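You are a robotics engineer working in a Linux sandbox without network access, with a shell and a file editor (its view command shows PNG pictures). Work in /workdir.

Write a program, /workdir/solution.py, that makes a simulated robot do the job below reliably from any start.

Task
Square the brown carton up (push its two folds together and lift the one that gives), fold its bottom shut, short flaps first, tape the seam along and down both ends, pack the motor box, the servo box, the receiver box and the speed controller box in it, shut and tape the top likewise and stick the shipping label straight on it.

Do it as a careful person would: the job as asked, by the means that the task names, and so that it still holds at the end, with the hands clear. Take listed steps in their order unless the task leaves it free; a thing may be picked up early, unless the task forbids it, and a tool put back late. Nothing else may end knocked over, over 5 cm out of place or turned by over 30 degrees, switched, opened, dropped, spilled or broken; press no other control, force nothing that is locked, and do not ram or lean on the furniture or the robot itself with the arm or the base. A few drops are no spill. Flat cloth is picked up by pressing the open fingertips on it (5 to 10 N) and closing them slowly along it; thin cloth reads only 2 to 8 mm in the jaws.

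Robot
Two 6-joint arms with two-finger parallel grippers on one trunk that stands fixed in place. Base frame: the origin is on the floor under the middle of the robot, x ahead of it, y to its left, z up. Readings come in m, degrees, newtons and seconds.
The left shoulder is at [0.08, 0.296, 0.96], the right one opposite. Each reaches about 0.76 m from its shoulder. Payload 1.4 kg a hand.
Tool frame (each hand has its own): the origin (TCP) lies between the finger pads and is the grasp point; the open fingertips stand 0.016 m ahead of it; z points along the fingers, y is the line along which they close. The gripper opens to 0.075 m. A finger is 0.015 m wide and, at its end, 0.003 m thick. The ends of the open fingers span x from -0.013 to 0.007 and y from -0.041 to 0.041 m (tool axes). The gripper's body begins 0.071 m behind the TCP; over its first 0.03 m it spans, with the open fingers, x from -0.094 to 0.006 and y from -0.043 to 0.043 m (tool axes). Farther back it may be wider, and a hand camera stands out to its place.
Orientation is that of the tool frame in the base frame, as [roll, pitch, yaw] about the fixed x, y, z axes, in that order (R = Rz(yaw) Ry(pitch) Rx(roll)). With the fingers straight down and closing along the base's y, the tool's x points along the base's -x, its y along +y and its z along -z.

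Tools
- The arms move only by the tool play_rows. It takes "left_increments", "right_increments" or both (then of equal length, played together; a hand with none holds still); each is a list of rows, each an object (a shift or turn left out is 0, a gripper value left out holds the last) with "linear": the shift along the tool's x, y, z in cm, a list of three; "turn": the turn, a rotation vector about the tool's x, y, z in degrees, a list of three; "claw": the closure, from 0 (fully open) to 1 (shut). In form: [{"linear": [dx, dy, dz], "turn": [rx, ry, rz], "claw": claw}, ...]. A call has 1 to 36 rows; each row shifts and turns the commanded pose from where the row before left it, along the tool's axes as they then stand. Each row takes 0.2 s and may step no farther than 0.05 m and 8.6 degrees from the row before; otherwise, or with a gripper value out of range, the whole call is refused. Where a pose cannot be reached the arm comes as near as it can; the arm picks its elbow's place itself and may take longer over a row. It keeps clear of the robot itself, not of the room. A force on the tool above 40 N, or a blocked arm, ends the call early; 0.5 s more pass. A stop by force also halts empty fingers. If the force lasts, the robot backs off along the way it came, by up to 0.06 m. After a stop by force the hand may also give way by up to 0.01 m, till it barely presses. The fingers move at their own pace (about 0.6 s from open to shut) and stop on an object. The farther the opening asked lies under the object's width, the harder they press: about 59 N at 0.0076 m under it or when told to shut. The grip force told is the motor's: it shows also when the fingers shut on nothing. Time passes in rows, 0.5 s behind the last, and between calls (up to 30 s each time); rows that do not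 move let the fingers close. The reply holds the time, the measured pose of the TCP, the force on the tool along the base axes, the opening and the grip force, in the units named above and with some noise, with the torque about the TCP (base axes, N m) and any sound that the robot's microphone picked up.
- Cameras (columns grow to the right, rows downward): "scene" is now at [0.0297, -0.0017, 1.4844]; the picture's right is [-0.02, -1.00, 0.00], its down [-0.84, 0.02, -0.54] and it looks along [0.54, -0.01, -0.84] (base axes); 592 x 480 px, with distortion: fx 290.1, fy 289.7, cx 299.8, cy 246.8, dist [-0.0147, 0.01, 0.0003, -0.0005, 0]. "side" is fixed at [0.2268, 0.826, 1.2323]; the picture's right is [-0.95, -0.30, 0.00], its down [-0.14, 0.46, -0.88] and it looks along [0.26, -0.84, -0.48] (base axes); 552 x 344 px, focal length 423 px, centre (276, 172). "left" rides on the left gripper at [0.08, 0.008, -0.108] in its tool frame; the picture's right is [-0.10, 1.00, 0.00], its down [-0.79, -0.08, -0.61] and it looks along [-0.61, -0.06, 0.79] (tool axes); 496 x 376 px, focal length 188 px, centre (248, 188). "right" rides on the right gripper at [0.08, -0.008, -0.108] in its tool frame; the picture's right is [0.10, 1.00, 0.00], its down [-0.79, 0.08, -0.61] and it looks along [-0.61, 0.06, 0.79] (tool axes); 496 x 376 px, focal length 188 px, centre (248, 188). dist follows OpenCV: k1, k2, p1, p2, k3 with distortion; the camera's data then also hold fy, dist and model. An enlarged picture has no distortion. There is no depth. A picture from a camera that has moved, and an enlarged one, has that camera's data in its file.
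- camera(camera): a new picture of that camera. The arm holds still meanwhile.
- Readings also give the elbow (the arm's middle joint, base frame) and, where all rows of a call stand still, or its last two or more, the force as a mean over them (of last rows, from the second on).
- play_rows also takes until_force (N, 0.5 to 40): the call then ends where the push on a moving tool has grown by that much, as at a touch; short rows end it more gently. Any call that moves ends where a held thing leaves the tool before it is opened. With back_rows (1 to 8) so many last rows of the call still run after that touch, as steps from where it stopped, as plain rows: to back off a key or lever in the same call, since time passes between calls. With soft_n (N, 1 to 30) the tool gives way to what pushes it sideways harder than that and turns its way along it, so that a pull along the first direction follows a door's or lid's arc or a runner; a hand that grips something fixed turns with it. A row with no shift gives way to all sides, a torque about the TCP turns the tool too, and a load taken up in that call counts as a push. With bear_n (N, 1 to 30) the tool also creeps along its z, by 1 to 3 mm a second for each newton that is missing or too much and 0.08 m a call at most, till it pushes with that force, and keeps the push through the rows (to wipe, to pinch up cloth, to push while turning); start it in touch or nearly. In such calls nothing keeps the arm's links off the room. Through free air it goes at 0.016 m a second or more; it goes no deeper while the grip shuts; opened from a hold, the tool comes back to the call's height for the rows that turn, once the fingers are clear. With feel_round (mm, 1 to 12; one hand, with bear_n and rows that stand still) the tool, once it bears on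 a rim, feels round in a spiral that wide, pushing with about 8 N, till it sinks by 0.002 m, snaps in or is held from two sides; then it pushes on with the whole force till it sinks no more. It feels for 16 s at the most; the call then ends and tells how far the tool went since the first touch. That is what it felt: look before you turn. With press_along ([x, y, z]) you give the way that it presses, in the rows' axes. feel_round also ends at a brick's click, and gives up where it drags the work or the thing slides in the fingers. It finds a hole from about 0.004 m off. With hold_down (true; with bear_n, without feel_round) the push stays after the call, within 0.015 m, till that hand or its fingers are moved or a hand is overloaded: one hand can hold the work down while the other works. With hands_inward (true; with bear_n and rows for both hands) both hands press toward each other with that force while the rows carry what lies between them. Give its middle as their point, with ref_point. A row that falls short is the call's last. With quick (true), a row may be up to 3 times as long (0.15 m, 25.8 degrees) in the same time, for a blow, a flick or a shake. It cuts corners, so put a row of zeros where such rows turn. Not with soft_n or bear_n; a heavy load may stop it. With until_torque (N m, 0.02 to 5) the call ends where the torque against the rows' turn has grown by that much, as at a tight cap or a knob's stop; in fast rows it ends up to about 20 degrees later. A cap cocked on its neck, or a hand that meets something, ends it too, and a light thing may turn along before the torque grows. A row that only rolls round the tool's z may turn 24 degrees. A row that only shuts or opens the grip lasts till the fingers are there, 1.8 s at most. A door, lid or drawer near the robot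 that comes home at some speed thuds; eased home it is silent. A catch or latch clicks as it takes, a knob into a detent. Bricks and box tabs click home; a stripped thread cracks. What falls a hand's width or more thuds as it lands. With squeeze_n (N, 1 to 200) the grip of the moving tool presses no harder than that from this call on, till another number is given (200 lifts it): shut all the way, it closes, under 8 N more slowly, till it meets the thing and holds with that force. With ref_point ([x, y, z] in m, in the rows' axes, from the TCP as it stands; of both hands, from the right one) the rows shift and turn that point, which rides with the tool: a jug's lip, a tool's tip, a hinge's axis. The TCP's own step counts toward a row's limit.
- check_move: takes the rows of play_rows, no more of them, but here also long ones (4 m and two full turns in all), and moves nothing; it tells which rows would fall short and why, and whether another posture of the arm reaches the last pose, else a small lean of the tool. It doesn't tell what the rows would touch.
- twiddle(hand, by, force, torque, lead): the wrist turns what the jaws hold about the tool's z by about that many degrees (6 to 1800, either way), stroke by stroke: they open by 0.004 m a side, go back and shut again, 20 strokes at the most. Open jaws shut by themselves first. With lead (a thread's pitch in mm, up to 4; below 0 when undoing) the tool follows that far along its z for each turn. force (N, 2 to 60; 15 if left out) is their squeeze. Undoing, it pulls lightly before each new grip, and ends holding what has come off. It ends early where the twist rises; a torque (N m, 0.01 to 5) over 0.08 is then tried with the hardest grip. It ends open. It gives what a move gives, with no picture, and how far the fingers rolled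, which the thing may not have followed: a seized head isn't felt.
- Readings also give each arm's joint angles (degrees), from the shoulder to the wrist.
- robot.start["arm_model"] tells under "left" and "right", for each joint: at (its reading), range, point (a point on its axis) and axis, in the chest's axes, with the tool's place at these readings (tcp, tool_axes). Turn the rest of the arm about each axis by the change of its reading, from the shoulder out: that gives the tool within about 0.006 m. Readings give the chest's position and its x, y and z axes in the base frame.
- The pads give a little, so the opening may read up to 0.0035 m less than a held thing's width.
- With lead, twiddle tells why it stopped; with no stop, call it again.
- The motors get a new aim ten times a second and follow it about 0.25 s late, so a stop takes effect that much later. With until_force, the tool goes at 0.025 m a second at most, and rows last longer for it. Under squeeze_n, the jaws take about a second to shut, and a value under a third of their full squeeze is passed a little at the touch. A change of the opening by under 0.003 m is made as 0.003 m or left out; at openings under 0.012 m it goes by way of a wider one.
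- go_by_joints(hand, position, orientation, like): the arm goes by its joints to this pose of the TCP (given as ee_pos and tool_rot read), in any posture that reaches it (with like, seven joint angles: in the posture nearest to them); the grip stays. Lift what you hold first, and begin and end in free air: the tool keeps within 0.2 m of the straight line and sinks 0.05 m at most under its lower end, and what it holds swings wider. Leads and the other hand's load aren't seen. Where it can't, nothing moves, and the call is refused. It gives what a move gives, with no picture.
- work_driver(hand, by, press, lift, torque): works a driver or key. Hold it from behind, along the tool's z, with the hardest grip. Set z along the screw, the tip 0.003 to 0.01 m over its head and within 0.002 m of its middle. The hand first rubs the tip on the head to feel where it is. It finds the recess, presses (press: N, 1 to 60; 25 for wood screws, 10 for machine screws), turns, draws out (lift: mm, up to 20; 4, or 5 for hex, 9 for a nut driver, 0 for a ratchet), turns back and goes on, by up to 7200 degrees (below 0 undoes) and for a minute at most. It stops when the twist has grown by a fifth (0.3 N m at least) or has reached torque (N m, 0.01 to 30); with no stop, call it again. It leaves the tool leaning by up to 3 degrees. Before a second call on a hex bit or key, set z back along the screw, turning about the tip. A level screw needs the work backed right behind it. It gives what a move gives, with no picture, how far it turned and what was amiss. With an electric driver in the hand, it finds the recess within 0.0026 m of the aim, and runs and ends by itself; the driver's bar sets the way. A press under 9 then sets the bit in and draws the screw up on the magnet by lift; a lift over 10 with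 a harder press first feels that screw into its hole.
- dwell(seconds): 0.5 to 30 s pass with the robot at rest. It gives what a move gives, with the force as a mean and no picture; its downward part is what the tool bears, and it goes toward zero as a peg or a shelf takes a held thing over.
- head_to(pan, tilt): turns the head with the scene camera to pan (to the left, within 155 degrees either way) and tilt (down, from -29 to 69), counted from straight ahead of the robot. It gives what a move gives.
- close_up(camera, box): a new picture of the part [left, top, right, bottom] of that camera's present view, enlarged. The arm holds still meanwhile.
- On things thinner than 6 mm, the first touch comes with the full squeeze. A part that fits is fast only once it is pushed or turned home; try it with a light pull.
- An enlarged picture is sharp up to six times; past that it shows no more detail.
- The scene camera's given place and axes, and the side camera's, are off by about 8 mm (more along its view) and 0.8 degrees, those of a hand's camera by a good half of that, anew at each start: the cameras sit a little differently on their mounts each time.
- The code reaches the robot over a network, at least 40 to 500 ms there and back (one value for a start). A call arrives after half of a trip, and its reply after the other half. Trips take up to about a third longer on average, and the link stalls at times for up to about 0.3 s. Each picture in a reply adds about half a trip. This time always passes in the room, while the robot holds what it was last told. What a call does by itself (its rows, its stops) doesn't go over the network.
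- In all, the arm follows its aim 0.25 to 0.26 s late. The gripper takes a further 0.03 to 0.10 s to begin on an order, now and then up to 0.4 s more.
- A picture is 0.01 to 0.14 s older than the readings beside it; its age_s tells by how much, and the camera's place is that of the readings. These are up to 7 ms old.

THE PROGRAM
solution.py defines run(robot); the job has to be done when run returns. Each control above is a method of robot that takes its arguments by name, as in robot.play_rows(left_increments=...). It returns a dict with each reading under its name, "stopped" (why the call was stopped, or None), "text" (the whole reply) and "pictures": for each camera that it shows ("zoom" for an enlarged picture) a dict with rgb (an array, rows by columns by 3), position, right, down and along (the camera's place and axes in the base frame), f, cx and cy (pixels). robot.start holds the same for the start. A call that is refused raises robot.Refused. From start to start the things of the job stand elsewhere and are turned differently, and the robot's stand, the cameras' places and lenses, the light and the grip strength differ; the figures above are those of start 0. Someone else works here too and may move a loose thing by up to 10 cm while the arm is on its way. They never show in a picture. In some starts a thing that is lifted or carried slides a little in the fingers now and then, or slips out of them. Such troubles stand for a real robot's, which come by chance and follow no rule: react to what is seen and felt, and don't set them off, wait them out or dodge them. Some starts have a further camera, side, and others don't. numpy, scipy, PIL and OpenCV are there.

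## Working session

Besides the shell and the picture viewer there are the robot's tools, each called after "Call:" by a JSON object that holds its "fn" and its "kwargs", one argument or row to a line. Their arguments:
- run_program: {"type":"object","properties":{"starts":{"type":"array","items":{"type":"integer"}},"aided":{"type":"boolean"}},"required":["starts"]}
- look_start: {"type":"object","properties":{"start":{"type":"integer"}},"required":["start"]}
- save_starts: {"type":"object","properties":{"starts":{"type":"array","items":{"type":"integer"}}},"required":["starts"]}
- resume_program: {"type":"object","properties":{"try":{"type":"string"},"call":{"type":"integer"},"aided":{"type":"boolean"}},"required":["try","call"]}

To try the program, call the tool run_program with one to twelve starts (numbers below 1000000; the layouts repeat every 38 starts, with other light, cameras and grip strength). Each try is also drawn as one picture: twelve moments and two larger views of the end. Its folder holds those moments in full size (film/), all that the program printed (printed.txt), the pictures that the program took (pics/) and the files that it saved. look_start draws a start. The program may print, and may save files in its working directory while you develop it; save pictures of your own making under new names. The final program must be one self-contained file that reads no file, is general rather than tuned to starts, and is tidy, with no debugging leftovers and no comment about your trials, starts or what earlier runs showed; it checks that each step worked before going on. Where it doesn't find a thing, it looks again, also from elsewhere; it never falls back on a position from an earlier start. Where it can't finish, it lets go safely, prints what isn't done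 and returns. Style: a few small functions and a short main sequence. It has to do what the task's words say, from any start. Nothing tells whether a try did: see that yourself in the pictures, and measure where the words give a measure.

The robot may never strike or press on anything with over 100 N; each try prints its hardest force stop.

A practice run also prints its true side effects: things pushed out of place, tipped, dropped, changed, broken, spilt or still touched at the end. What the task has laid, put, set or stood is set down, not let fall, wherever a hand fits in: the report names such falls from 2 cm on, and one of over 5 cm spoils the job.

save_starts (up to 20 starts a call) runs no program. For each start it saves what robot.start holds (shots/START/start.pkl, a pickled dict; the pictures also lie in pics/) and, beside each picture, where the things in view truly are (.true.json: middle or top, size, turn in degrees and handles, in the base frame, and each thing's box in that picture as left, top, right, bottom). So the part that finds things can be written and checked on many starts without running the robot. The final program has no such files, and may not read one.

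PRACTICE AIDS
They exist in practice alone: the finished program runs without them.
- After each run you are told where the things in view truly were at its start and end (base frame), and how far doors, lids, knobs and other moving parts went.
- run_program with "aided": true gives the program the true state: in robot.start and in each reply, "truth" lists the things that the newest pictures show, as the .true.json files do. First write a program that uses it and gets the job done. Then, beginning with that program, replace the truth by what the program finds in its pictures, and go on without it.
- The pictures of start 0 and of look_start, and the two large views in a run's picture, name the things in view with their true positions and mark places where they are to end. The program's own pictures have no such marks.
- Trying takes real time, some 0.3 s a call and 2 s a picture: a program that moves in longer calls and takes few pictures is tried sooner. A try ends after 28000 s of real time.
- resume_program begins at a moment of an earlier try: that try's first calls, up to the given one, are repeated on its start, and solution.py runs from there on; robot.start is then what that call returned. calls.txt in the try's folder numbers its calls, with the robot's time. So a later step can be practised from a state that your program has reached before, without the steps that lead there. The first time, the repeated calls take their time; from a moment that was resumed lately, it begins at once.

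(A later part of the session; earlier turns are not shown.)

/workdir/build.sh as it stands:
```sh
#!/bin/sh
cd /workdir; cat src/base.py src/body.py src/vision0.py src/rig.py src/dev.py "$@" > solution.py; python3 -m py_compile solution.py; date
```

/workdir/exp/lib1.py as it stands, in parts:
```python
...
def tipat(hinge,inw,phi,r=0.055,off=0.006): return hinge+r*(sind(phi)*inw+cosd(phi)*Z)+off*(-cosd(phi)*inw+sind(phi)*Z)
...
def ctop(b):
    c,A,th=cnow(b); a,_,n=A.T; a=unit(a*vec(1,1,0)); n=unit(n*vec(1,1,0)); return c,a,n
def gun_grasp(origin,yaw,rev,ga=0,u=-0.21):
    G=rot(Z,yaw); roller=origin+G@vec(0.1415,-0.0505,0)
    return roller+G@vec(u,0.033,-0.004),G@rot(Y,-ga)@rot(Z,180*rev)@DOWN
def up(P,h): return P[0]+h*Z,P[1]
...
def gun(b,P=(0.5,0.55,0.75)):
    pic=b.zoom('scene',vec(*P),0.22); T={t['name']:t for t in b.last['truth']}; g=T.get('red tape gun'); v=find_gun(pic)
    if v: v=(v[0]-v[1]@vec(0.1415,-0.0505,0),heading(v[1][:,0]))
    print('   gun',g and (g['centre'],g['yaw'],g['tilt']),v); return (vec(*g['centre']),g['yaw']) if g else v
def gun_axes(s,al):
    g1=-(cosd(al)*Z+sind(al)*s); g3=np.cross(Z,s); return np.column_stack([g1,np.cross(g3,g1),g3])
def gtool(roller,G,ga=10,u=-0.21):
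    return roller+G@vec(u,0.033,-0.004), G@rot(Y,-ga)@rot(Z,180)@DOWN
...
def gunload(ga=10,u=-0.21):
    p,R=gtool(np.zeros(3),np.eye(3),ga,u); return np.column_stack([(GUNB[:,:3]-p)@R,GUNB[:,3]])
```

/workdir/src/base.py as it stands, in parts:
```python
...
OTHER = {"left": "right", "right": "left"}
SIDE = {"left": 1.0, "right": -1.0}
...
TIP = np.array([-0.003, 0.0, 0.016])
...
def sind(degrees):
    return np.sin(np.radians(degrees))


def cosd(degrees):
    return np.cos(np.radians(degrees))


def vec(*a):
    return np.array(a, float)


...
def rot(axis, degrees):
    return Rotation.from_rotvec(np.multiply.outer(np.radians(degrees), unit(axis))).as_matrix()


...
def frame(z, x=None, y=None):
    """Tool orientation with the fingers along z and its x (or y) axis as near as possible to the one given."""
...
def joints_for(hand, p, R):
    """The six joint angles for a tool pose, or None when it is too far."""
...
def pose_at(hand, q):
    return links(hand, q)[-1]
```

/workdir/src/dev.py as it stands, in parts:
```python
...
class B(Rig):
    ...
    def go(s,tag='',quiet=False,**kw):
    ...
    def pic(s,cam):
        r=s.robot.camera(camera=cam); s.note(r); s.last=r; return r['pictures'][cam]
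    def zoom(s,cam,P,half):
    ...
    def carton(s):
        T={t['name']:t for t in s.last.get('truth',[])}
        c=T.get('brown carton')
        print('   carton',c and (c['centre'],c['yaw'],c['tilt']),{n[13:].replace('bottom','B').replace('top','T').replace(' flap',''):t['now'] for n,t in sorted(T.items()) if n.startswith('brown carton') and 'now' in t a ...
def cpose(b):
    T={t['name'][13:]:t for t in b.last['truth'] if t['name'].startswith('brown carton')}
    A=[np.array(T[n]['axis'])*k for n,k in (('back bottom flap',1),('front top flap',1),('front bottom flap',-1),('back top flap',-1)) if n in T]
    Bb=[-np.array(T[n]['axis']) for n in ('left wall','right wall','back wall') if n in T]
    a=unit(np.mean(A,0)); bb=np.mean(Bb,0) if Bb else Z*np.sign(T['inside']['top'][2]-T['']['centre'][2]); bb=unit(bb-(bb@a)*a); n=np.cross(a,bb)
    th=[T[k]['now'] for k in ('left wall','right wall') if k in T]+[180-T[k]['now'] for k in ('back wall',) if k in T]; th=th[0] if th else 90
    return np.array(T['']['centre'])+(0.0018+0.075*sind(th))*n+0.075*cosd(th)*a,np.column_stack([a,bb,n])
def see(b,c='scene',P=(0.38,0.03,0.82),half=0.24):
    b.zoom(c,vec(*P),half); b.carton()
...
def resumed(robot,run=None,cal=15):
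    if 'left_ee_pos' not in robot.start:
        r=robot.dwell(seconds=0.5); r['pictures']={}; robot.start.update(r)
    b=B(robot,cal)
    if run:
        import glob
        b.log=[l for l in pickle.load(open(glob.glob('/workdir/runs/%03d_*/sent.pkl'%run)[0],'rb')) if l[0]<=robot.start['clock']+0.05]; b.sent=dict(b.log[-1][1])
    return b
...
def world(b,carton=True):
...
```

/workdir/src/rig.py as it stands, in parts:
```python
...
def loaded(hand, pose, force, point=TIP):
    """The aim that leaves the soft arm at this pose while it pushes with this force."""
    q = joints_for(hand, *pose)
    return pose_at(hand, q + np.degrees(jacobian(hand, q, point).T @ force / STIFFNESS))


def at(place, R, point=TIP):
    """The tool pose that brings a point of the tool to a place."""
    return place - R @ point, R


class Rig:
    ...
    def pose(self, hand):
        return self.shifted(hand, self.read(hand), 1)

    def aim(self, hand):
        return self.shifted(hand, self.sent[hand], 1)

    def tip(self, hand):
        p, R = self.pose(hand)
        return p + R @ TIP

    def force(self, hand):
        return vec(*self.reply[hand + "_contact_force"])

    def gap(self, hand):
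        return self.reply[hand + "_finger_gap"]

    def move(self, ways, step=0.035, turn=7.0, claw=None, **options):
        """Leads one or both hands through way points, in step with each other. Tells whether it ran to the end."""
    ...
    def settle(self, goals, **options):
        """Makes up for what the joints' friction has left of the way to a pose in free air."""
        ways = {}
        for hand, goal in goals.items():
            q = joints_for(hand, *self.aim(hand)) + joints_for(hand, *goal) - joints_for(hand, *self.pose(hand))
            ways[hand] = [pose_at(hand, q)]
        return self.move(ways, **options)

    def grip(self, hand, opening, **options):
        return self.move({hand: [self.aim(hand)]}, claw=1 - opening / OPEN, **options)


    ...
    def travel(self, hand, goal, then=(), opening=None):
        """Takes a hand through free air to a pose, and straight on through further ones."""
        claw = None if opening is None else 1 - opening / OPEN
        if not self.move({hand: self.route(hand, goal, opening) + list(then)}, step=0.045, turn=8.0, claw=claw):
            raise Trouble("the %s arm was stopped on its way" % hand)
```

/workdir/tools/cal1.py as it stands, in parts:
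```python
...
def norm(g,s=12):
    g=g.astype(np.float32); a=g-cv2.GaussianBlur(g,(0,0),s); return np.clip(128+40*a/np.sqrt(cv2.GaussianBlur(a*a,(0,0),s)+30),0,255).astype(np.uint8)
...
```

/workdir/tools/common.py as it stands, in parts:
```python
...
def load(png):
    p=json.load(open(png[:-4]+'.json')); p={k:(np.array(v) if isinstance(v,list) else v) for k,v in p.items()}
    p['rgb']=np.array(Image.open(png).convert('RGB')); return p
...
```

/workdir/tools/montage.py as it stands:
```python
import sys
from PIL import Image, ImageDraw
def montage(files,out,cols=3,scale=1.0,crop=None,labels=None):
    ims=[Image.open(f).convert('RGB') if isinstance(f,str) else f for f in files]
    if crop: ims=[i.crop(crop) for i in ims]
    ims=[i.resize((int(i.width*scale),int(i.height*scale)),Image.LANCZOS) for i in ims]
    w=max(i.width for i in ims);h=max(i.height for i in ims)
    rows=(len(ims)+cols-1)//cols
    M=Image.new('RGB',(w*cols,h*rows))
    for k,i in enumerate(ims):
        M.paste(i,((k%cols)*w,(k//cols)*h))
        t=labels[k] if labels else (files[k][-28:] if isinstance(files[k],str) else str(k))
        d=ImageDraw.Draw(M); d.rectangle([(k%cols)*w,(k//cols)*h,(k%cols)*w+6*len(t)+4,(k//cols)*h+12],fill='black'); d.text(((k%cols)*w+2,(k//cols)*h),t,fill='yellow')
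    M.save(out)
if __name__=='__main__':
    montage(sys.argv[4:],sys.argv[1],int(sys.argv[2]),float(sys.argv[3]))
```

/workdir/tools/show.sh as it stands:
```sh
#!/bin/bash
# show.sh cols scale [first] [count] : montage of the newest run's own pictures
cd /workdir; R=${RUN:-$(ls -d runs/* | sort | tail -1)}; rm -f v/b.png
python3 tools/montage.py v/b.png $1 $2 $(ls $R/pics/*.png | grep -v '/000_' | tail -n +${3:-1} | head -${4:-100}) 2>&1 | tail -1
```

```bash
cd /workdir; cat >> exp/lib1.py <<'EOF'
def push(b,ways,most=0.045,tag='',**kw):
    for k in range(max(len(w) for w in ways.values())):
        aims={}
        for h,w in ways.items():
            goal=w[min(k,len(w)-1)]; p,R=b.aim(h)
            off=joints_for(h,p,R)-joints_for(h,*b.pose(h)); off*=min(1,most/np.linalg.norm(p+R@TIP-b.tip(h)))
            aims[h]=[pose_at(h,joints_for(h,*goal)+off)]
        if not b.move(aims,**kw): return False
        if tag: print('  ',tag,k,[(((b.tip(h)-w[min(k,len(w)-1)][0]-w[min(k,len(w)-1)][1]@TIP)*1000).round(0),b.force(h)) for h,w in ways.items()])
    return True
EOF
cat > exp/e23.py <<'EOF'
def run(robot):
    b=resumed(robot,40)
    see(b); world(b); o,gy=vec(0.332,0.463,0.749),102
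    b.things['gun']=[(o,rot(Z,gy),vec(0.155,0.065,0.03))]
    c,a,n=ctop(b); top=vec(*c[:2],0.897); s=-a; print('top',top,a)
    Rl=frame(-Z*cosd(40)+n*sind(40),x=-n); lean=rot(Z,-120)@s; Rr=frame(-Z*cosd(55)-sind(55)*lean,x=lean)
    def P(h,phi,off=0.005,r=0.058,f=0):
        inw=SIDE[h]*n
        return loaded(h,at(tipat(top-0.0768*inw,inw,phi,r,off=off),Rl if h=='left' else Rr),f*inw)
    for h in ('right','left'):
        g=OTHER[h]
        b.go('near',**{g:[P(g,0,0.025,0.04),P(g,0,0.02,-0.005),P(g,0,r=-0.005)],h:[P(h,0,0.025,0.04),P(h,0,0.02),P(h,0)]},step=0.02,quiet=True)
        b.move({g:[P(g,0,r=-0.005,f=3.5)],h:[P(h,10,f=3.5)]})
        push(b,{h:[P(h,f) for f in (20,35,50,70,92)],g:[P(g,0,r=-0.005)]},tag=h); see(b)
        b.go('back',**{h:[P(h,f,0.012) for f in (80,60,40,20)],g:[P(g,0,0.012,-0.005)]},step=0.03,quiet=True); see(b)
    b.go('off',left=[up(P('left',0,0.08),0.02)],right=[up(P('right',20,0.02),0.03)],quiet=True); see(b)
    c,a,n=ctop(b); top=vec(*c[:2],0.897); s=-a; print('top',top,a)
    lean=rot(Z,-138)@s; Rh=frame(-Z*cosd(52)-sind(52)*lean,x=lean)
    H=lambda z,f=0: loaded('right',at(top+0.055*s+(z+0.007)*Z,Rh),-f*Z)
    b.go('over',right=[H(0.08),H(0.055)],claw=0); b.go('hold',right=[H(0.03,4),H(0,16)],step=0.02); see(b); b.zoom('side',top,0.2)
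    del b.things['carton']; b.things['carton']=[(c-0.038*Z,cpose(b)[1],vec(0.109,0.09,0.0785))]
    G=gun_grasp(o,gy,1,10); b.travel('left',up(G,0.07),opening=0.06); del b.things['gun']
    b.go('down',left=[G],step=0.02); b.grip('left',0); print(b.gap('left'))
    b.go('lift',left=[up(G,0.1)],step=0.02); gun(b,(0.35,0.45,0.85))
    b.load['left']=gunload(); T=top+0.002*Z
    b.travel('left',gtool(T-0.15*s-0.04*Z,gun_axes(s,-8))); b.settle({'left':gtool(T-0.15*s-0.04*Z,gun_axes(s,-8))})
    see(b); b.zoom('side',top-0.1*s,0.2); b.zoom('side',top-0.13*s,0.08); b.pic('left'); b.pic('right')
EOF
./build.sh exp/lib1.py exp/e23.py
```

```text
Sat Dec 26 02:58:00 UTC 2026
```

Call:
{"fn": "resume_program", "kwargs": {
  "try": "runs/040_start15",
  "call": 81,
  "aided": true
}}

```text
start 15: the program ran to its end; ended at 263 s after 42 calls; force stops 0; side effects: spares carton back bottom is still touched; spares gun is still touched; picture: runs/044_start15/film.png
truly, at the start (base frame, m): brown carton middle [0.373, 0.127, 0.722], turned -94.0 degrees; motor box middle [0.569, -0.27, 0.739], turned -101.0 degrees; brown carton inside top [0.328, 0.13, 0.798], turned -94.0 degrees; servo box middle [0.447, -0.374, 0.735], turned 75.0 degrees; receiver box middle [0.429, -0.224, 0.732], turned 34.0 degrees; speed controller box middle [0.54, -0.132, 0.734], turned -75.0 degrees; shipping label middle [0.555, 0.377, 0.795], turned -91.0 degrees; brown carton left wall middle [0.375, 0.157, 0.728], turned to 2.0 degrees (shut 90.0, open 0.0); brown carton left bottom flap middle [0.29, 0.162, 0.728], turned to 0.0 degrees (shut 90.0, open 0.0); brown carton front bottom flap middle [0.284, 0.133, 0.722], turned to 0.0 degrees (shut 90.0, open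 0.0); brown carton left top flap middle [0.46, 0.152, 0.728], turned to 0.0 degrees (shut 90.0, open 0.0); brown carton front top flap middle [0.462, 0.122, 0.722], turned to 0.0 degrees (shut 90.0, open 0.0); brown carton back wall middle [0.364, -0.022, 0.731], turned to 178.0 degrees (shut 90.0, open 0.0); brown carton back bottom flap middle [0.275, -0.017, 0.731], turned to 0.0 degrees (shut 90.0, open 0.0); brown carton back top flap middle [0.452, -0.028, 0.731], turned to 0.0 degrees (shut 90.0, open 0.0); brown carton right wall middle [0.362, -0.053, 0.724], turned to 2.0 degrees (shut 90.0, open 0.0)
truly, at the end (base frame, m): brown carton middle [0.396, 0.065, 0.846], turned -142.0 degrees; motor box middle [0.569, -0.27, 0.739], turned -101.0 degrees; brown carton inside top [0.443, 0.005, 0.891], turned -142.0 degrees; servo box middle [0.447, -0.374, 0.735], turned 75.0 degrees; receiver box middle [0.429, -0.224, 0.732], turned 34.0 degrees; speed controller box middle [0.54, -0.132, 0.734], turned -75.0 degrees; shipping label middle [0.555, 0.377, 0.795], turned -91.0 degrees; brown carton left bottom flap middle [0.494, 0.046, 0.893], turned to 90.1 degrees (shut 90.0, open 0.0); brown carton back bottom flap middle [0.462, -0.03, 0.896], turned to 90.3 degrees (shut 90.0, open 0.0); brown carton left wall middle [0.525, 0.069, 0.846], turned to 87.4 degrees (shut 90.0, open 0.0); red tape gun middle [0.258, -0.13, 0.985], turned 42.0 degrees; brown carton front bottom flap middle [0.397, 0.064, 0.935], turned to 1.3 degrees (shut 90.0, open 0.0); brown carton back wall middle [0.486, -0.06, 0.846], turned to 92.6 degrees (shut 90.0, open 0.0); brown carton right bottom flap middle [0.388, -0.041, 0.893], turned to 90.1 degrees (shut 90.0, open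 0.0); brown carton left top flap middle [0.524, 0.069, 0.761], turned to 1.4 degrees (shut 90.0, open 0.0); brown carton right wall middle [0.357, -0.063, 0.846], turned to 87.4 degrees (shut 90.0, open 0.0)
truly, parts that move: brown carton left wall turns from 90 (shut) to 0 (open) degrees: 2 at the start, 2 to 87.6 on the way, 87.4 at the end; brown carton left bottom flap turns from 90 (shut) to 0 (open) degrees: 0 at the start, 0 to 90.5 on the way, 90.1 at the end; brown carton front bottom flap turns from 90 (shut) to 0 (open) degrees: 0 at the start, -1.4 to 6.1 on the way, 1.3 at the end; brown carton left top flap turns from 90 (shut) to 0 (open) degrees: 0 at the start, 0 to 1.5 on the way, 1.4 at the end; brown carton front top flap turns from 90 (shut) to 0 (open) degrees: 0 at the start, 0 to 4.3 on the way, 0.2 at the end; brown carton back wall turns from 90 (shut) to 0 (open) degrees: 178 at the start, 92.4 to 178 on the way, 92.6 at the end; brown carton back bottom flap turns from 90 (shut) to 0 (open) degrees: 0 at the start, -5.2 to 90.4 on the way, 90.3 at the end; brown carton back top flap turns from 90 (shut) to 0 (open) degrees: 0 at the start, 0 to 18.7 on the way, 9.6 at the end
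.]), array([ 8.1, -5.3,  4.2])), (array([-3.,  2., -3.]), array([-3. ,  3.1,  4.6]))]
   right 3 [(array([3., 1., 3.]), array([-0.4, -8. ,  4.4])), (array([-3.,  2., -2.]), array([-1.9,  5.4,  1.9]))]
   right 4 [(array([-18.,  10.,   8.]), array([-1. , -0.4,  5.1])), (array([ 9., -5.,  6.]), array([-6.2,  2.2, -0.4]))]
   carton ([0.361, 0.108, 0.846], -145.0, 90) {'back B': 89.9, 'back T': 3.2, 'left B': 89.9, 'left wall': 87.4, 'right B': 90.0, 'right wall': 87.4}
   carton ([0.388, 0.074, 0.846], -142.0, 90) {'back B': 47.7, 'back T': 2.3, 'left B': 89.4, 'left wall': 87.4, 'right B': 89.6, 'right wall': 87.4}
   left 0 [(array([ 0., -1.,  1.]), array([-3.5,  1.5, -2.3])), (array([-5.,  6.,  9.]), array([-2.8,  1.2,  8.6]))]
   left 1 [(array([-2.,  2., -2.]), array([-4. ,  2.1, -1.9])), (array([-5.,  6.,  8.]), array([-0.5, -0.4, 16.2]))]
   left 2 [(array([-0., -2.,  0.]), array([-0.5,  1.5,  2.3])), (array([-4.,  5.,  6.]), array([-9.9,  0.1, 17.8]))]
   left 3 [(array([ 1., -0.,  1.]), array([-1.6,  1.5,  1.5])), (array([-4.,  5.,  6.]), array([-3. ,  1.1, 20. ]))]
   left 4 [(array([0., 1., 0.]), array([-0.6,  1. ,  2.6])), (array([-4.,  5.,  6.]), array([-8.1,  0.4, 20.6]))]
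   carton ([0.404, 0.054, 0.846], -142.0, 92) {'back B': 90.4, 'back T': 18.7, 'left B': 90.5, 'left wall': 87.5, 'right B': 90.1, 'right wall': 87.5}
   carton ([0.407, 0.051, 0.851], -142.0, 93) {'back B': 90.3, 'back T': 17.4, 'left B': 90.1, 'left wall': 87.5, 'right B': 90.1, 'right wall': 87.5}
   carton ([0.393, 0.068, 0.846], -142.0, 90) {'back B': 53.0, 'back T': 7.2, 'left B': 87.2, 'left wall': 87.5, 'right B': 89.0, 'right wall': 87.5}
top [0.4378 0.0056 0.897 ] [-0.7867 -0.6174  0.    ]
over r t=238.4 at [0.4789 0.0237 0.9684] err [ 0.3 -1.6  1.9] rot [-0.3 -0.5  0.2] F [1.7, 0.5, 3.0] gap 0.075 
hold r t=240.4 at [0.4837 0.0191 0.9079] err [26.3 19.7 30.4] rot [ 5.8 -9.4  2.7] F [-0.5, -0.9, 13.0] gap 0.075 
   carton ([0.396, 0.065, 0.846], -142.0, 90) {'back B': 90.3, 'back T': 9.6, 'left B': 90.1, 'left wall': 87.4, 'right B': 90.1, 'right wall': 87.4}
down l t=246.1 at [0.3637 0.4009 0.7454] err [0.3 1.2 0.4] rot [-0.1 -0.   0.2] F [-1.6, 0.1, 2.0] gap 0.0598 
0.0218
lift l t=249.4 at [0.3649 0.3949 0.8405] err [ 1.5 -4.7 -4.5] rot [-2.3 -0.6  0.2] F [0.1, -0.5, -8.2] gap 0.0218 
   gun ([0.327, 0.455, 0.839], 102.0, 3) None
   carton ([0.396, 0.065, 0.846], -142.0, 90) {'back B': 90.3, 'left B': 90.1, 'left wall': 87.4, 'right B': 90.1, 'right wall': 87.4}
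```

```bash
cd /workdir; cat runs/044_start15/printed.txt | head -18 | cut -c1-220; tools/show.sh 4 0.7 3 16
```

```text
   carton ([0.354, 0.112, 0.846], -145.0, 90) {'back B': -5.2, 'left B': 87.1, 'left wall': 87.6, 'right B': 89.1, 'right wall': 87.6}
top [0.3952 0.0472 0.897 ] [-0.8211 -0.5708  0.    ]
   right 0 [(array([ 2., -1., -0.]), array([ 8.6, -1.5,  1.1])), (array([ 0., -0.,  1.]), array([ 0.4,  2.6, -0.1]))]
   right 1 [(array([ 6., -2., -0.]), array([ 9.9, -3.7,  3.6])), (array([-2.,  2., -1.]), array([-5.6,  3.6,  2.4]))]
   right 2 [(array([ 5., -0.,  2.]), array([ 8.1, -5.3,  4.2])), (array([-3.,  2., -3.]), array([-3. ,  3.1,  4.6]))]
   right 3 [(array([3., 1., 3.]), array([-0.4, -8. ,  4.4])), (array([-3.,  2., -2.]), array([-1.9,  5.4,  1.9]))]
   right 4 [(array([-18.,  10.,   8.]), array([-1. , -0.4,  5.1])), (array([ 9., -5.,  6.]), array([-6.2,  2.2, -0.4]))]
   carton ([0.361, 0.108, 0.846], -145.0, 90) {'back B': 89.9, 'back T': 3.2, 'left B': 89.9, 'left wall': 87.4, 'right B': 90.0, 'right wall': 87.4}
   carton ([0.388, 0.074, 0.846], -142.0, 90) {'back B': 47.7, 'back T': 2.3, 'left B': 89.4, 'left wall': 87.4, 'right B': 89.6, 'right wall': 87.4}
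   left 0 [(array([ 0., -1.,  1.]), array([-3.5,  1.5, -2.3])), (array([-5.,  6.,  9.]), array([-2.8,  1.2,  8.6]))]
   left 1 [(array([-2.,  2., -2.]), array([-4. ,  2.1, -1.9])), (array([-5.,  6.,  8.]), array([-0.5, -0.4, 16.2]))]
   left 2 [(array([-0., -2.,  0.]), array([-0.5,  1.5,  2.3])), (array([-4.,  5.,  6.]), array([-9.9,  0.1, 17.8]))]
   left 3 [(array([ 1., -0.,  1.]), array([-1.6,  1.5,  1.5])), (array([-4.,  5.,  6.]), array([-3. ,  1.1, 20. ]))]
   left 4 [(array([0., 1., 0.]), array([-0.6,  1. ,  2.6])), (array([-4.,  5.,  6.]), array([-8.1,  0.4, 20.6]))]
   carton ([0.404, 0.054, 0.846], -142.0, 92) {'back B': 90.4, 'back T': 18.7, 'left B': 90.5, 'left wall': 87.5, 'right B': 90.1, 'right wall': 87.5}
   carton ([0.407, 0.051, 0.851], -142.0, 93) {'back B': 90.3, 'back T': 17.4, 'left B': 90.1, 'left wall': 87.5, 'right B': 90.1, 'right wall': 87.5}
   carton ([0.393, 0.068, 0.846], -142.0, 90) {'back B': 53.0, 'back T': 7.2, 'left B': 87.2, 'left wall': 87.5, 'right B': 89.0, 'right wall': 87.5}
top [0.4378 0.0056 0.897 ] [-0.7867 -0.6174  0.    ]
```

View /workdir/v/b.png

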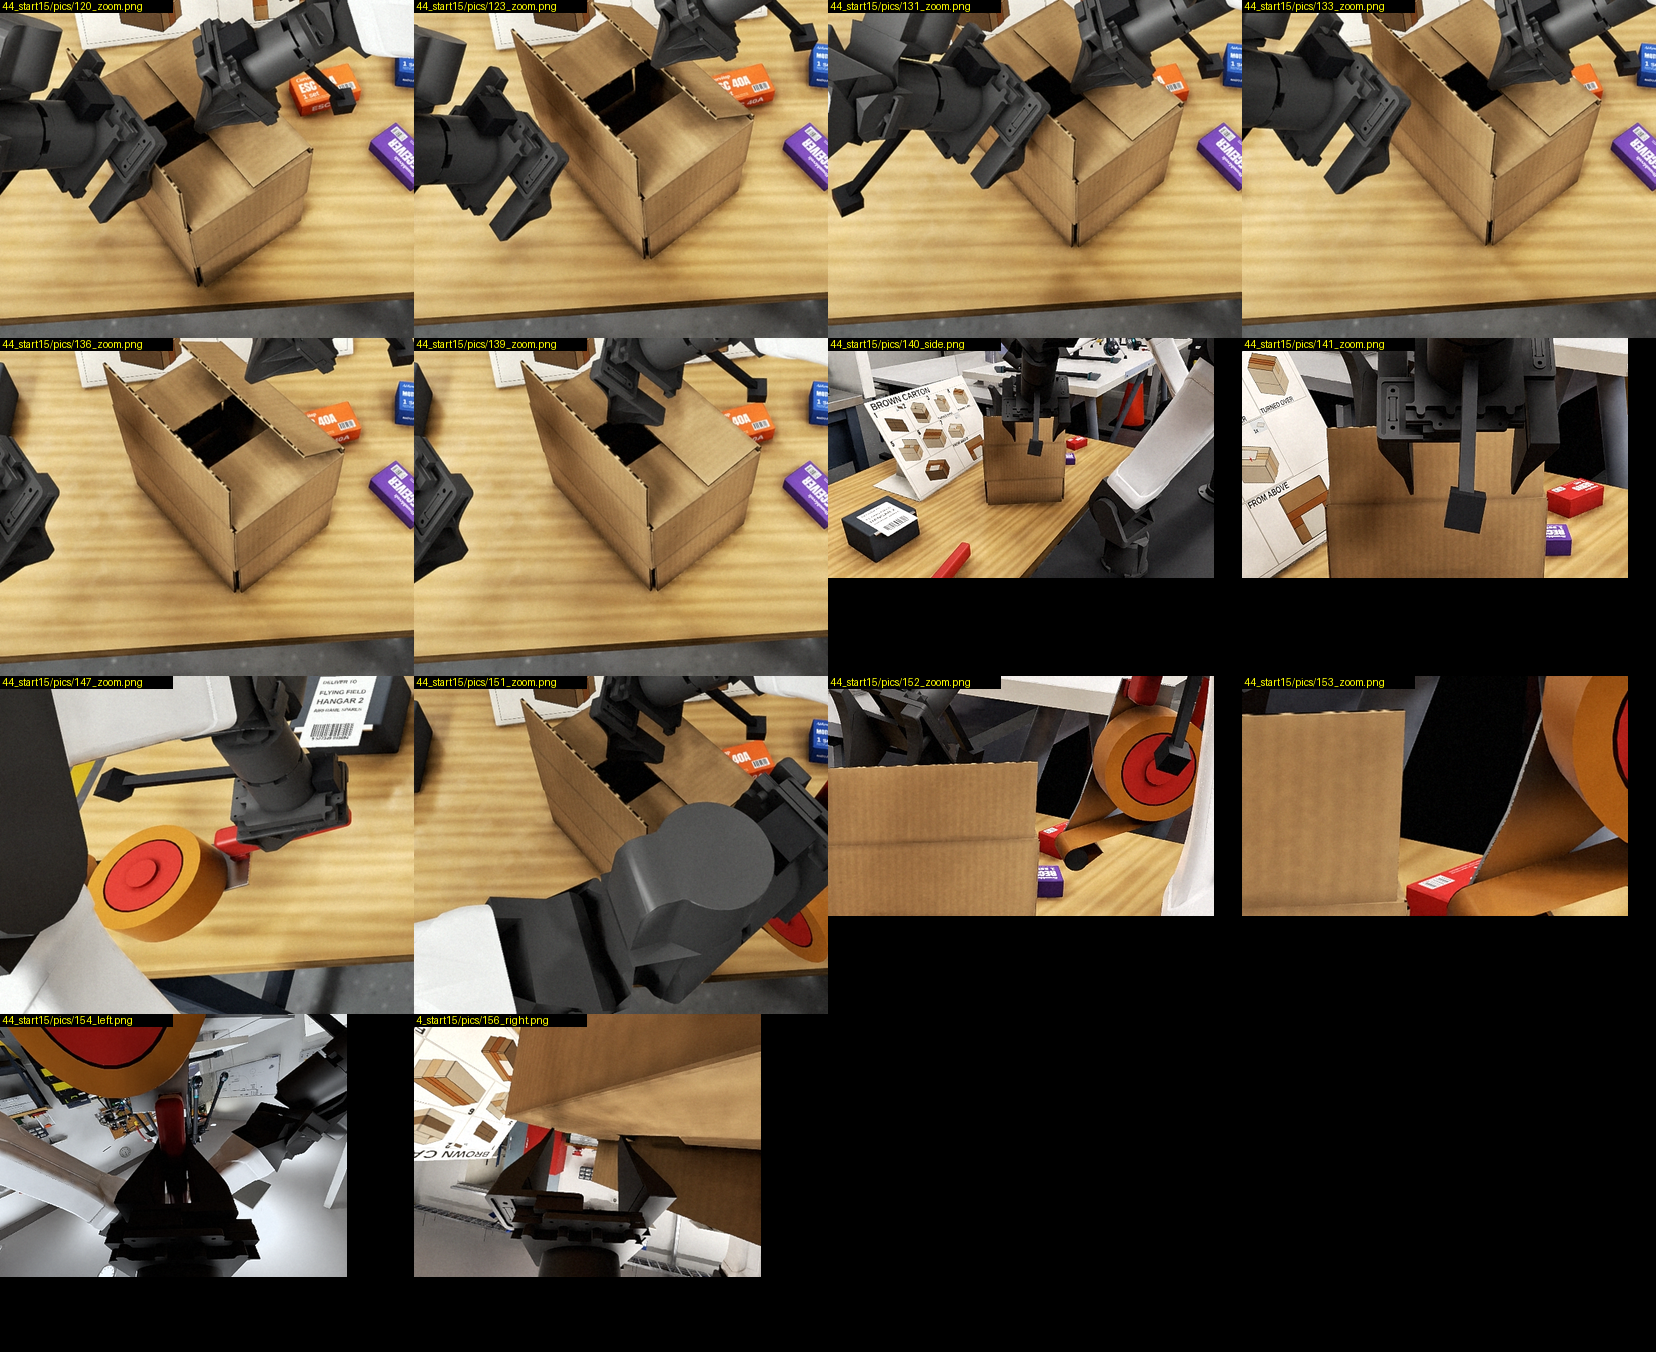

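```bash
cd /workdir; cat >> exp/lib1.py <<'EOF'
def crease(b,h,z=0.897):
    c,a,n=ctop(b); top=vec(*c[:2],z); s=a*np.sign(a[0]); n=np.cross(s,Z)
    Rl=frame(-Z*cosd(40)+n*sind(40),x=-n); lean=rot(Z,-120)@s; Rr=frame(-Z*cosd(55)-sind(55)*lean,x=lean)
    def P(h,phi,off=0.005,r=0.058,f=0,fz=0):
        inw=SIDE[h]*n
        return loaded(h,at(tipat(top-0.0768*inw,inw,phi,r,off=off),Rl if h=='left' else Rr),f*inw-fz*Z)
    g=OTHER[h]
    b.go('near',**{g:[P(g,0,0.025,0.07),P(g,0,0.02,-0.008),P(g,0,r=-0.008)],h:[P(h,0,0.025,0.04),P(h,0,0.02),P(h,0)]},step=0.02,quiet=True)
    b.move({g:[P(g,0,r=-0.008,f=3.5)],h:[P(h,10,f=3.5)]})
    push(b,{h:[P(h,f) for f in (20,35,50,68)],g:[P(g,0,r=-0.008)]})
    b.go('flat',**{g:[P(g,0,r=-0.008,f=1)],h:[P(h,90,r=0.054,fz=9)]},quiet=True); see(b)
    p,R=b.pose(h); b.go('up',**{h:[(p+0.065*Z,R)]},quiet=True); b.go('off',**{g:[P(g,0,0.03,-0.008),P(g,0,0.03,0.07)]},quiet=True); see(b)
EOF
cat > exp/e23.py <<'EOF'
def run(robot):
    b=resumed(robot,40)
    see(b); world(b); o,gy=vec(0.332,0.463,0.749),102
    b.things['gun']=[(o,rot(Z,gy),vec(0.155,0.065,0.03))]
    crease(b,'right'); crease(b,'left')
    c,a,n=ctop(b); top=vec(*c[:2],0.897); s=-a; print('top',top,a)
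    p,R=b.aim('left'); b.go('off',left=[(p+0.02*Z-0.14*n,R)],quiet=True)
    lean=rot(Z,-138)@s; Rh=frame(-Z*cosd(52)-sind(52)*lean,x=lean)
    H=lambda z,f=0: loaded('right',at(top+0.055*s+(z+0.007)*Z,Rh),-f*Z)
    b.go('over',right=[H(0.09),H(0.06)],claw=0,quiet=True); b.go('hold',right=[H(0.03,4),H(0,18)],step=0.02); see(b); b.zoom('side',top,0.2)
    del b.things['carton']; b.things['carton']=[(c-0.038*Z,cpose(b)[1],vec(0.109,0.09,0.0785))]
    G=gun_grasp(o,gy,1,10); b.travel('left',up(G,0.07),opening=0.06); del b.things['gun']
    b.go('down',left=[G],step=0.02,quiet=True); b.grip('left',0); print(b.gap('left'))
    b.go('lift',left=[up(G,0.1)],step=0.02,quiet=True); see(b)
    c,a,n=ctop(b); top=vec(*c[:2],0.897); s=-a; print('top',top,a)
    b.load['left']=gunload(); T=top+0.002*Z
    b.travel('left',gtool(T-0.14*s-0.04*Z,gun_axes(s,-8))); b.settle({'left':gtool(T-0.14*s-0.04*Z,gun_axes(s,-8))})
    see(b); b.zoom('side',top-0.06*s,0.13)
    off=joints_for('left',*b.aim('left'))-joints_for('left',*b.pose('left')); print(off)
    p,R=gtool(np.zeros(3),np.eye(3)); RO=-p@R
    def L(d,dz,al,F=0*Z): return pose_at('left',off+joints_for('left',*loaded('left',gtool(T+d*s+dz*Z,gun_axes(s,al)),F,RO)))
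    def rep(tag):
        p,R=b.pose('left'); q=p+R@RO-T; print(tag,'roller',(1000*vec(q@s,q@n,q[2])).round(1),b.force('left'),b.force('right')); b.zoom('side',top-0.06*s,0.13); b.carton()
    b.move({'left':[L(-0.1206,-0.04,-8,2*s)]},step=0.008); rep('wall')
    b.move({'left':[L(-0.1206,-0.015,-8,2*s)]},step=0.008); rep('up')
    b.move({'left':[L(-0.1086-0.012*cosd(t),0.012*sind(t),-8,3*(cosd(t)*s-sind(t)*Z)) for t in (0,45,90)]+[L(-0.09,0.012,-6,-4*Z)]},step=0.008); rep('corner')
    b.move({'left':[L(-0.02,0.012,0,-4*Z)]},step=0.01); rep('top'); see(b)
    p,R=b.pose('right'); b.go('lift',right=[(p+0.04*Z,R),(p+0.04*Z+0.08*n,R)]); rep('free'); see(b)
EOF
./build.sh exp/lib1.py exp/e23.py
```

```text
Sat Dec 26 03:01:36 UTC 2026
```

Call:
{"fn": "resume_program", "kwargs": {
  "try": "runs/040_start15",
  "call": 81,
  "aided": true
}}

```text
start 15: the program ran to its end; ended at 278 s after 51 calls; force stops 0; side effects: spares carton back bottom is still touched; spares gun is still touched; picture: runs/045_start15/film.png
truly, at the start (base frame, m): brown carton middle [0.373, 0.127, 0.722], turned -94.0 degrees; motor box middle [0.569, -0.27, 0.739], turned -101.0 degrees; brown carton inside top [0.328, 0.13, 0.798], turned -94.0 degrees; servo box middle [0.447, -0.374, 0.735], turned 75.0 degrees; receiver box middle [0.429, -0.224, 0.732], turned 34.0 degrees; speed controller box middle [0.54, -0.132, 0.734], turned -75.0 degrees; shipping label middle [0.555, 0.377, 0.795], turned -91.0 degrees; brown carton left wall middle [0.375, 0.157, 0.728], turned to 2.0 degrees (shut 90.0, open 0.0); brown carton left bottom flap middle [0.29, 0.162, 0.728], turned to 0.0 degrees (shut 90.0, open 0.0); brown carton front bottom flap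 middle [0.284, 0.133, 0.722], turned to 0.0 degrees (shut 90.0, open 0.0); brown carton left top flap middle [0.46, 0.152, 0.728], turned to 0.0 degrees (shut 90.0, open 0.0); brown carton front top flap middle [0.462, 0.122, 0.722], turned to 0.0 degrees (shut 90.0, open 0.0); brown carton back wall middle [0.364, -0.022, 0.731], turned to 178.0 degrees (shut 90.0, open 0.0); brown carton back bottom flap middle [0.275, -0.017, 0.731], turned to 0.0 degrees (shut 90.0, open 0.0); brown carton back top flap middle [0.452, -0.028, 0.731], turned to 0.0 degrees (shut 90.0, open 0.0); brown carton right wall middle [0.362, -0.053, 0.724], turned to 2.0 degrees (shut 90.0, open 0.0)
truly, at the end (base frame, m): brown carton middle [0.439, 0.096, 0.846], turned -153.0 degrees; motor box middle [0.569, -0.27, 0.739], turned -101.0 degrees; servo box middle [0.447, -0.374, 0.735], turned 75.0 degrees; receiver box middle [0.429, -0.224, 0.732], turned 34.0 degrees; speed controller box middle [0.54, -0.132, 0.734], turned -75.0 degrees; shipping label middle [0.555, 0.377, 0.795], turned -91.0 degrees; brown carton back bottom flap middle [0.489, -0.016, 0.92], turned to 52.5 degrees (shut 90.0, open 0.0); brown carton right bottom flap middle [0.411, -0.006, 0.893], turned to 90.0 degrees (shut 90.0, open 0.0); red tape gun middle [0.297, 0.032, 1.034], turned 132.0 degrees; brown carton left bottom flap middle [0.531, 0.059, 0.893], turned to 90.8 degrees (shut 90.0, open 0.0); brown carton back wall middle [0.503, -0.043, 0.846], turned to 92.6 degrees (shut 90.0, open 0.0); brown carton front bottom flap middle [0.439, 0.096, 0.935], turned to 0.5 degrees (shut 90.0, open 0.0); brown carton right wall middle [0.376, -0.022, 0.846], turned to 87.4 degrees (shut 90.0,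 open 0.0); brown carton left wall middle [0.566, 0.075, 0.846], turned to 87.4 degrees (shut 90.0, open 0.0); brown carton back top flap middle [0.501, -0.039, 0.758], turned to 6.3 degrees (shut 90.0, open 0.0); brown carton right top flap middle [0.376, -0.022, 0.761], turned to -0.0 degrees (shut 90.0, open 0.0)
truly, parts that move: brown carton left wall turns from 90 (shut) to 0 (open) degrees: 2 at the start, 2 to 87.6 on the way, 87.4 at the end; brown carton left bottom flap turns from 90 (shut) to 0 (open) degrees: 0 at the start, 0 to 90.9 on the way, 90.8 at the end; brown carton front bottom flap turns from 90 (shut) to 0 (open) degrees: 0 at the start, -1.4 to 12.7 on the way, 0.5 at the end; brown carton left top flap turns from 90 (shut) to 0 (open) degrees: 0 at the start, 0 to 1.1 on the way, 1.1 at the end; brown carton front top flap turns from 90 (shut) to 0 (open) degrees: 0 at the start, -3.8 to 3.2 on the way, -0.7 at the end; brown carton back wall turns from 90 (shut) to 0 (open) degrees: 178 at the start, 92.4 to 178 on the way, 92.6 at the end; brown carton back bottom flap turns from 90 (shut) to 0 (open) degrees: 0 at the start, -5.2 to 90.3 on the way, 52.5 at the end; brown carton back top flap turns from 90 (shut) to 0 (open) degrees: 0 at the start, -0.3 to 17.8 on the way, 6.3 at the end
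7.9, 'left wall': 87.4, 'right B': 89.3, 'right wall': 87.4}
   carton ([0.366, 0.093, 0.846], -142.0, 91) {'back B': 46.5, 'back T': 13.0, 'front B': 9.5, 'front T': -3.8, 'left B': 87.6, 'left wall': 87.4, 'right B': 89.1, 'right wall': 87.4}
   carton ([0.351, 0.11, 0.884], -143.0, 106) {'back B': 46.3, 'left B': 87.6, 'left wall': 87.4, 'right B': 89.0, 'right wall': 87.4}
top [0.393  0.0493 0.897 ] [-0.7952 -0.6063  0.    ]
hold r t=244.2 at [0.4368 0.0631 0.9083] err [28.5 28.4 37.4] rot [ 8.5 -9.8  3.3] F [-2.1, 1.2, 16.6] gap 0.075 
   carton ([0.332, 0.124, 0.847], -143.0, 90) {'back B': 90.3, 'back T': 2.6, 'left B': 90.0, 'left wall': 87.4, 'right B': 90.0, 'right wall': 87.4}
0.0218
   carton ([0.332, 0.124, 0.847], -143.0, 90) {'back B': 90.3, 'back T': 2.6, 'left B': 90.0, 'left wall': 87.4, 'right B': 90.0}
top [0.3753 0.0606 0.897 ] [-0.8 -0.6  0. ]
   carton ([0.337, 0.116, 0.847], -142.0, 90) {'back B': 90.3, 'back T': 9.0, 'left B': 90.9, 'left wall': 87.4, 'right B': 90.0}
[ 0.2488  0.4106 -0.7242 -3.6539  0.6299 -0.0722]
wall roller [-112.9   -1.5  -39.4] [ 0.  -4.5 -2.8] [-1.6 -1.1 16.1]
   carton ([0.338, 0.118, 0.847], -143.0, 90) {'back B': 90.3, 'back T': 8.9, 'left B': 90.9, 'left wall': 87.4, 'right B': 90.0}
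up roller [-112.4   -1.   -15.8] [-1.7 -0.8 -6.5] [-0.8 -1.5 15.9]
   carton ([0.338, 0.118, 0.847], -143.0, 90) {'back B': 90.3, 'back T': 8.9, 'left B': 90.9, 'left wall': 87.4, 'right B': 90.0}
corner roller [-108.2   -9.7   -1.4] [-2.2 -4.7 -1.6] [-0.7  0.  15.4]
   carton ([0.339, 0.121, 0.847], -144.0, 90) {'back B': 90.3, 'back T': 8.4, 'left B': 90.9, 'left wall': 87.4, 'right B': 90.0}
top roller [-76.  -35.2 -16.7] [-8.4 -1.  -7.4] [ 0.2  0.  12. ]
   carton ([0.371, 0.149, 0.849], -161.0, 93) {'back B': 90.3, 'back T': 17.8, 'left B': 90.9, 'left wall': 87.4, 'right B': 90.0, 'right wall': 87.4}
   carton ([0.371, 0.149, 0.849], -161.0, 93) {'back B': 90.3, 'back T': 17.8, 'left B': 90.9, 'left wall': 87.4, 'right B': 90.0, 'right wall': 87.4}
lift r t=276.5 at [ 0.4879 -0.0032  0.949 ] err [ 0.1 -2.   2.5] rot [-0.  -0.4 -0.2] F [3.5, 1.8, 1.6] gap 0.075 
free roller [-25.5 -22.4  -7.9] [-2.3 -0.3 -6.6] [3.5 1.8 1.6]
   carton ([0.439, 0.096, 0.846], -153.0, 90) {'back B': 52.5, 'back T': 6.3, 'left B': 90.9, 'left wall': 87.4, 'right B': 90.0, 'right wall': 87.4}
   carton ([0.439, 0.096, 0.846], -153.0, 90) {'back B': 52.5, 'back T': 6.3, 'left B': 90.9, 'left wall': 87.4, 'right B': 90.0, 'right wall': 87.4}
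```

```bash
cd /workdir; cat runs/045_start15/printed.txt | head -8 | cut -c1-220; tools/show.sh 4 0.7 6 16
```

```text
   carton ([0.354, 0.112, 0.846], -145.0, 90) {'back B': -5.2, 'left B': 87.1, 'left wall': 87.6, 'right B': 89.1, 'right wall': 87.6}
   carton ([0.352, 0.117, 0.846], -144.0, 90) {'back B': 90.3, 'back T': 2.3, 'front B': 4.0, 'left B': 90.1, 'left wall': 87.5, 'right B': 90.0, 'right wall': 87.5}
   carton ([0.354, 0.115, 0.846], -144.0, 90) {'back B': 46.6, 'back T': 1.9, 'left B': 87.9, 'left wall': 87.4, 'right B': 89.3, 'right wall': 87.4}
   carton ([0.366, 0.093, 0.846], -142.0, 91) {'back B': 46.5, 'back T': 13.0, 'front B': 9.5, 'front T': -3.8, 'left B': 87.6, 'left wall': 87.4, 'right B': 89.1, 'right wall': 87.4}
   carton ([0.351, 0.11, 0.884], -143.0, 106) {'back B': 46.3, 'left B': 87.6, 'left wall': 87.4, 'right B': 89.0, 'right wall': 87.4}
top [0.393  0.0493 0.897 ] [-0.7952 -0.6063  0.    ]
hold r t=244.2 at [0.4368 0.0631 0.9083] err [28.5 28.4 37.4] rot [ 8.5 -9.8  3.3] F [-2.1, 1.2, 16.6] gap 0.075 
   carton ([0.332, 0.124, 0.847], -143.0, 90) {'back B': 90.3, 'back T': 2.6, 'left B': 90.0, 'left wall': 87.4, 'right B': 90.0, 'right wall': 87.4}
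```

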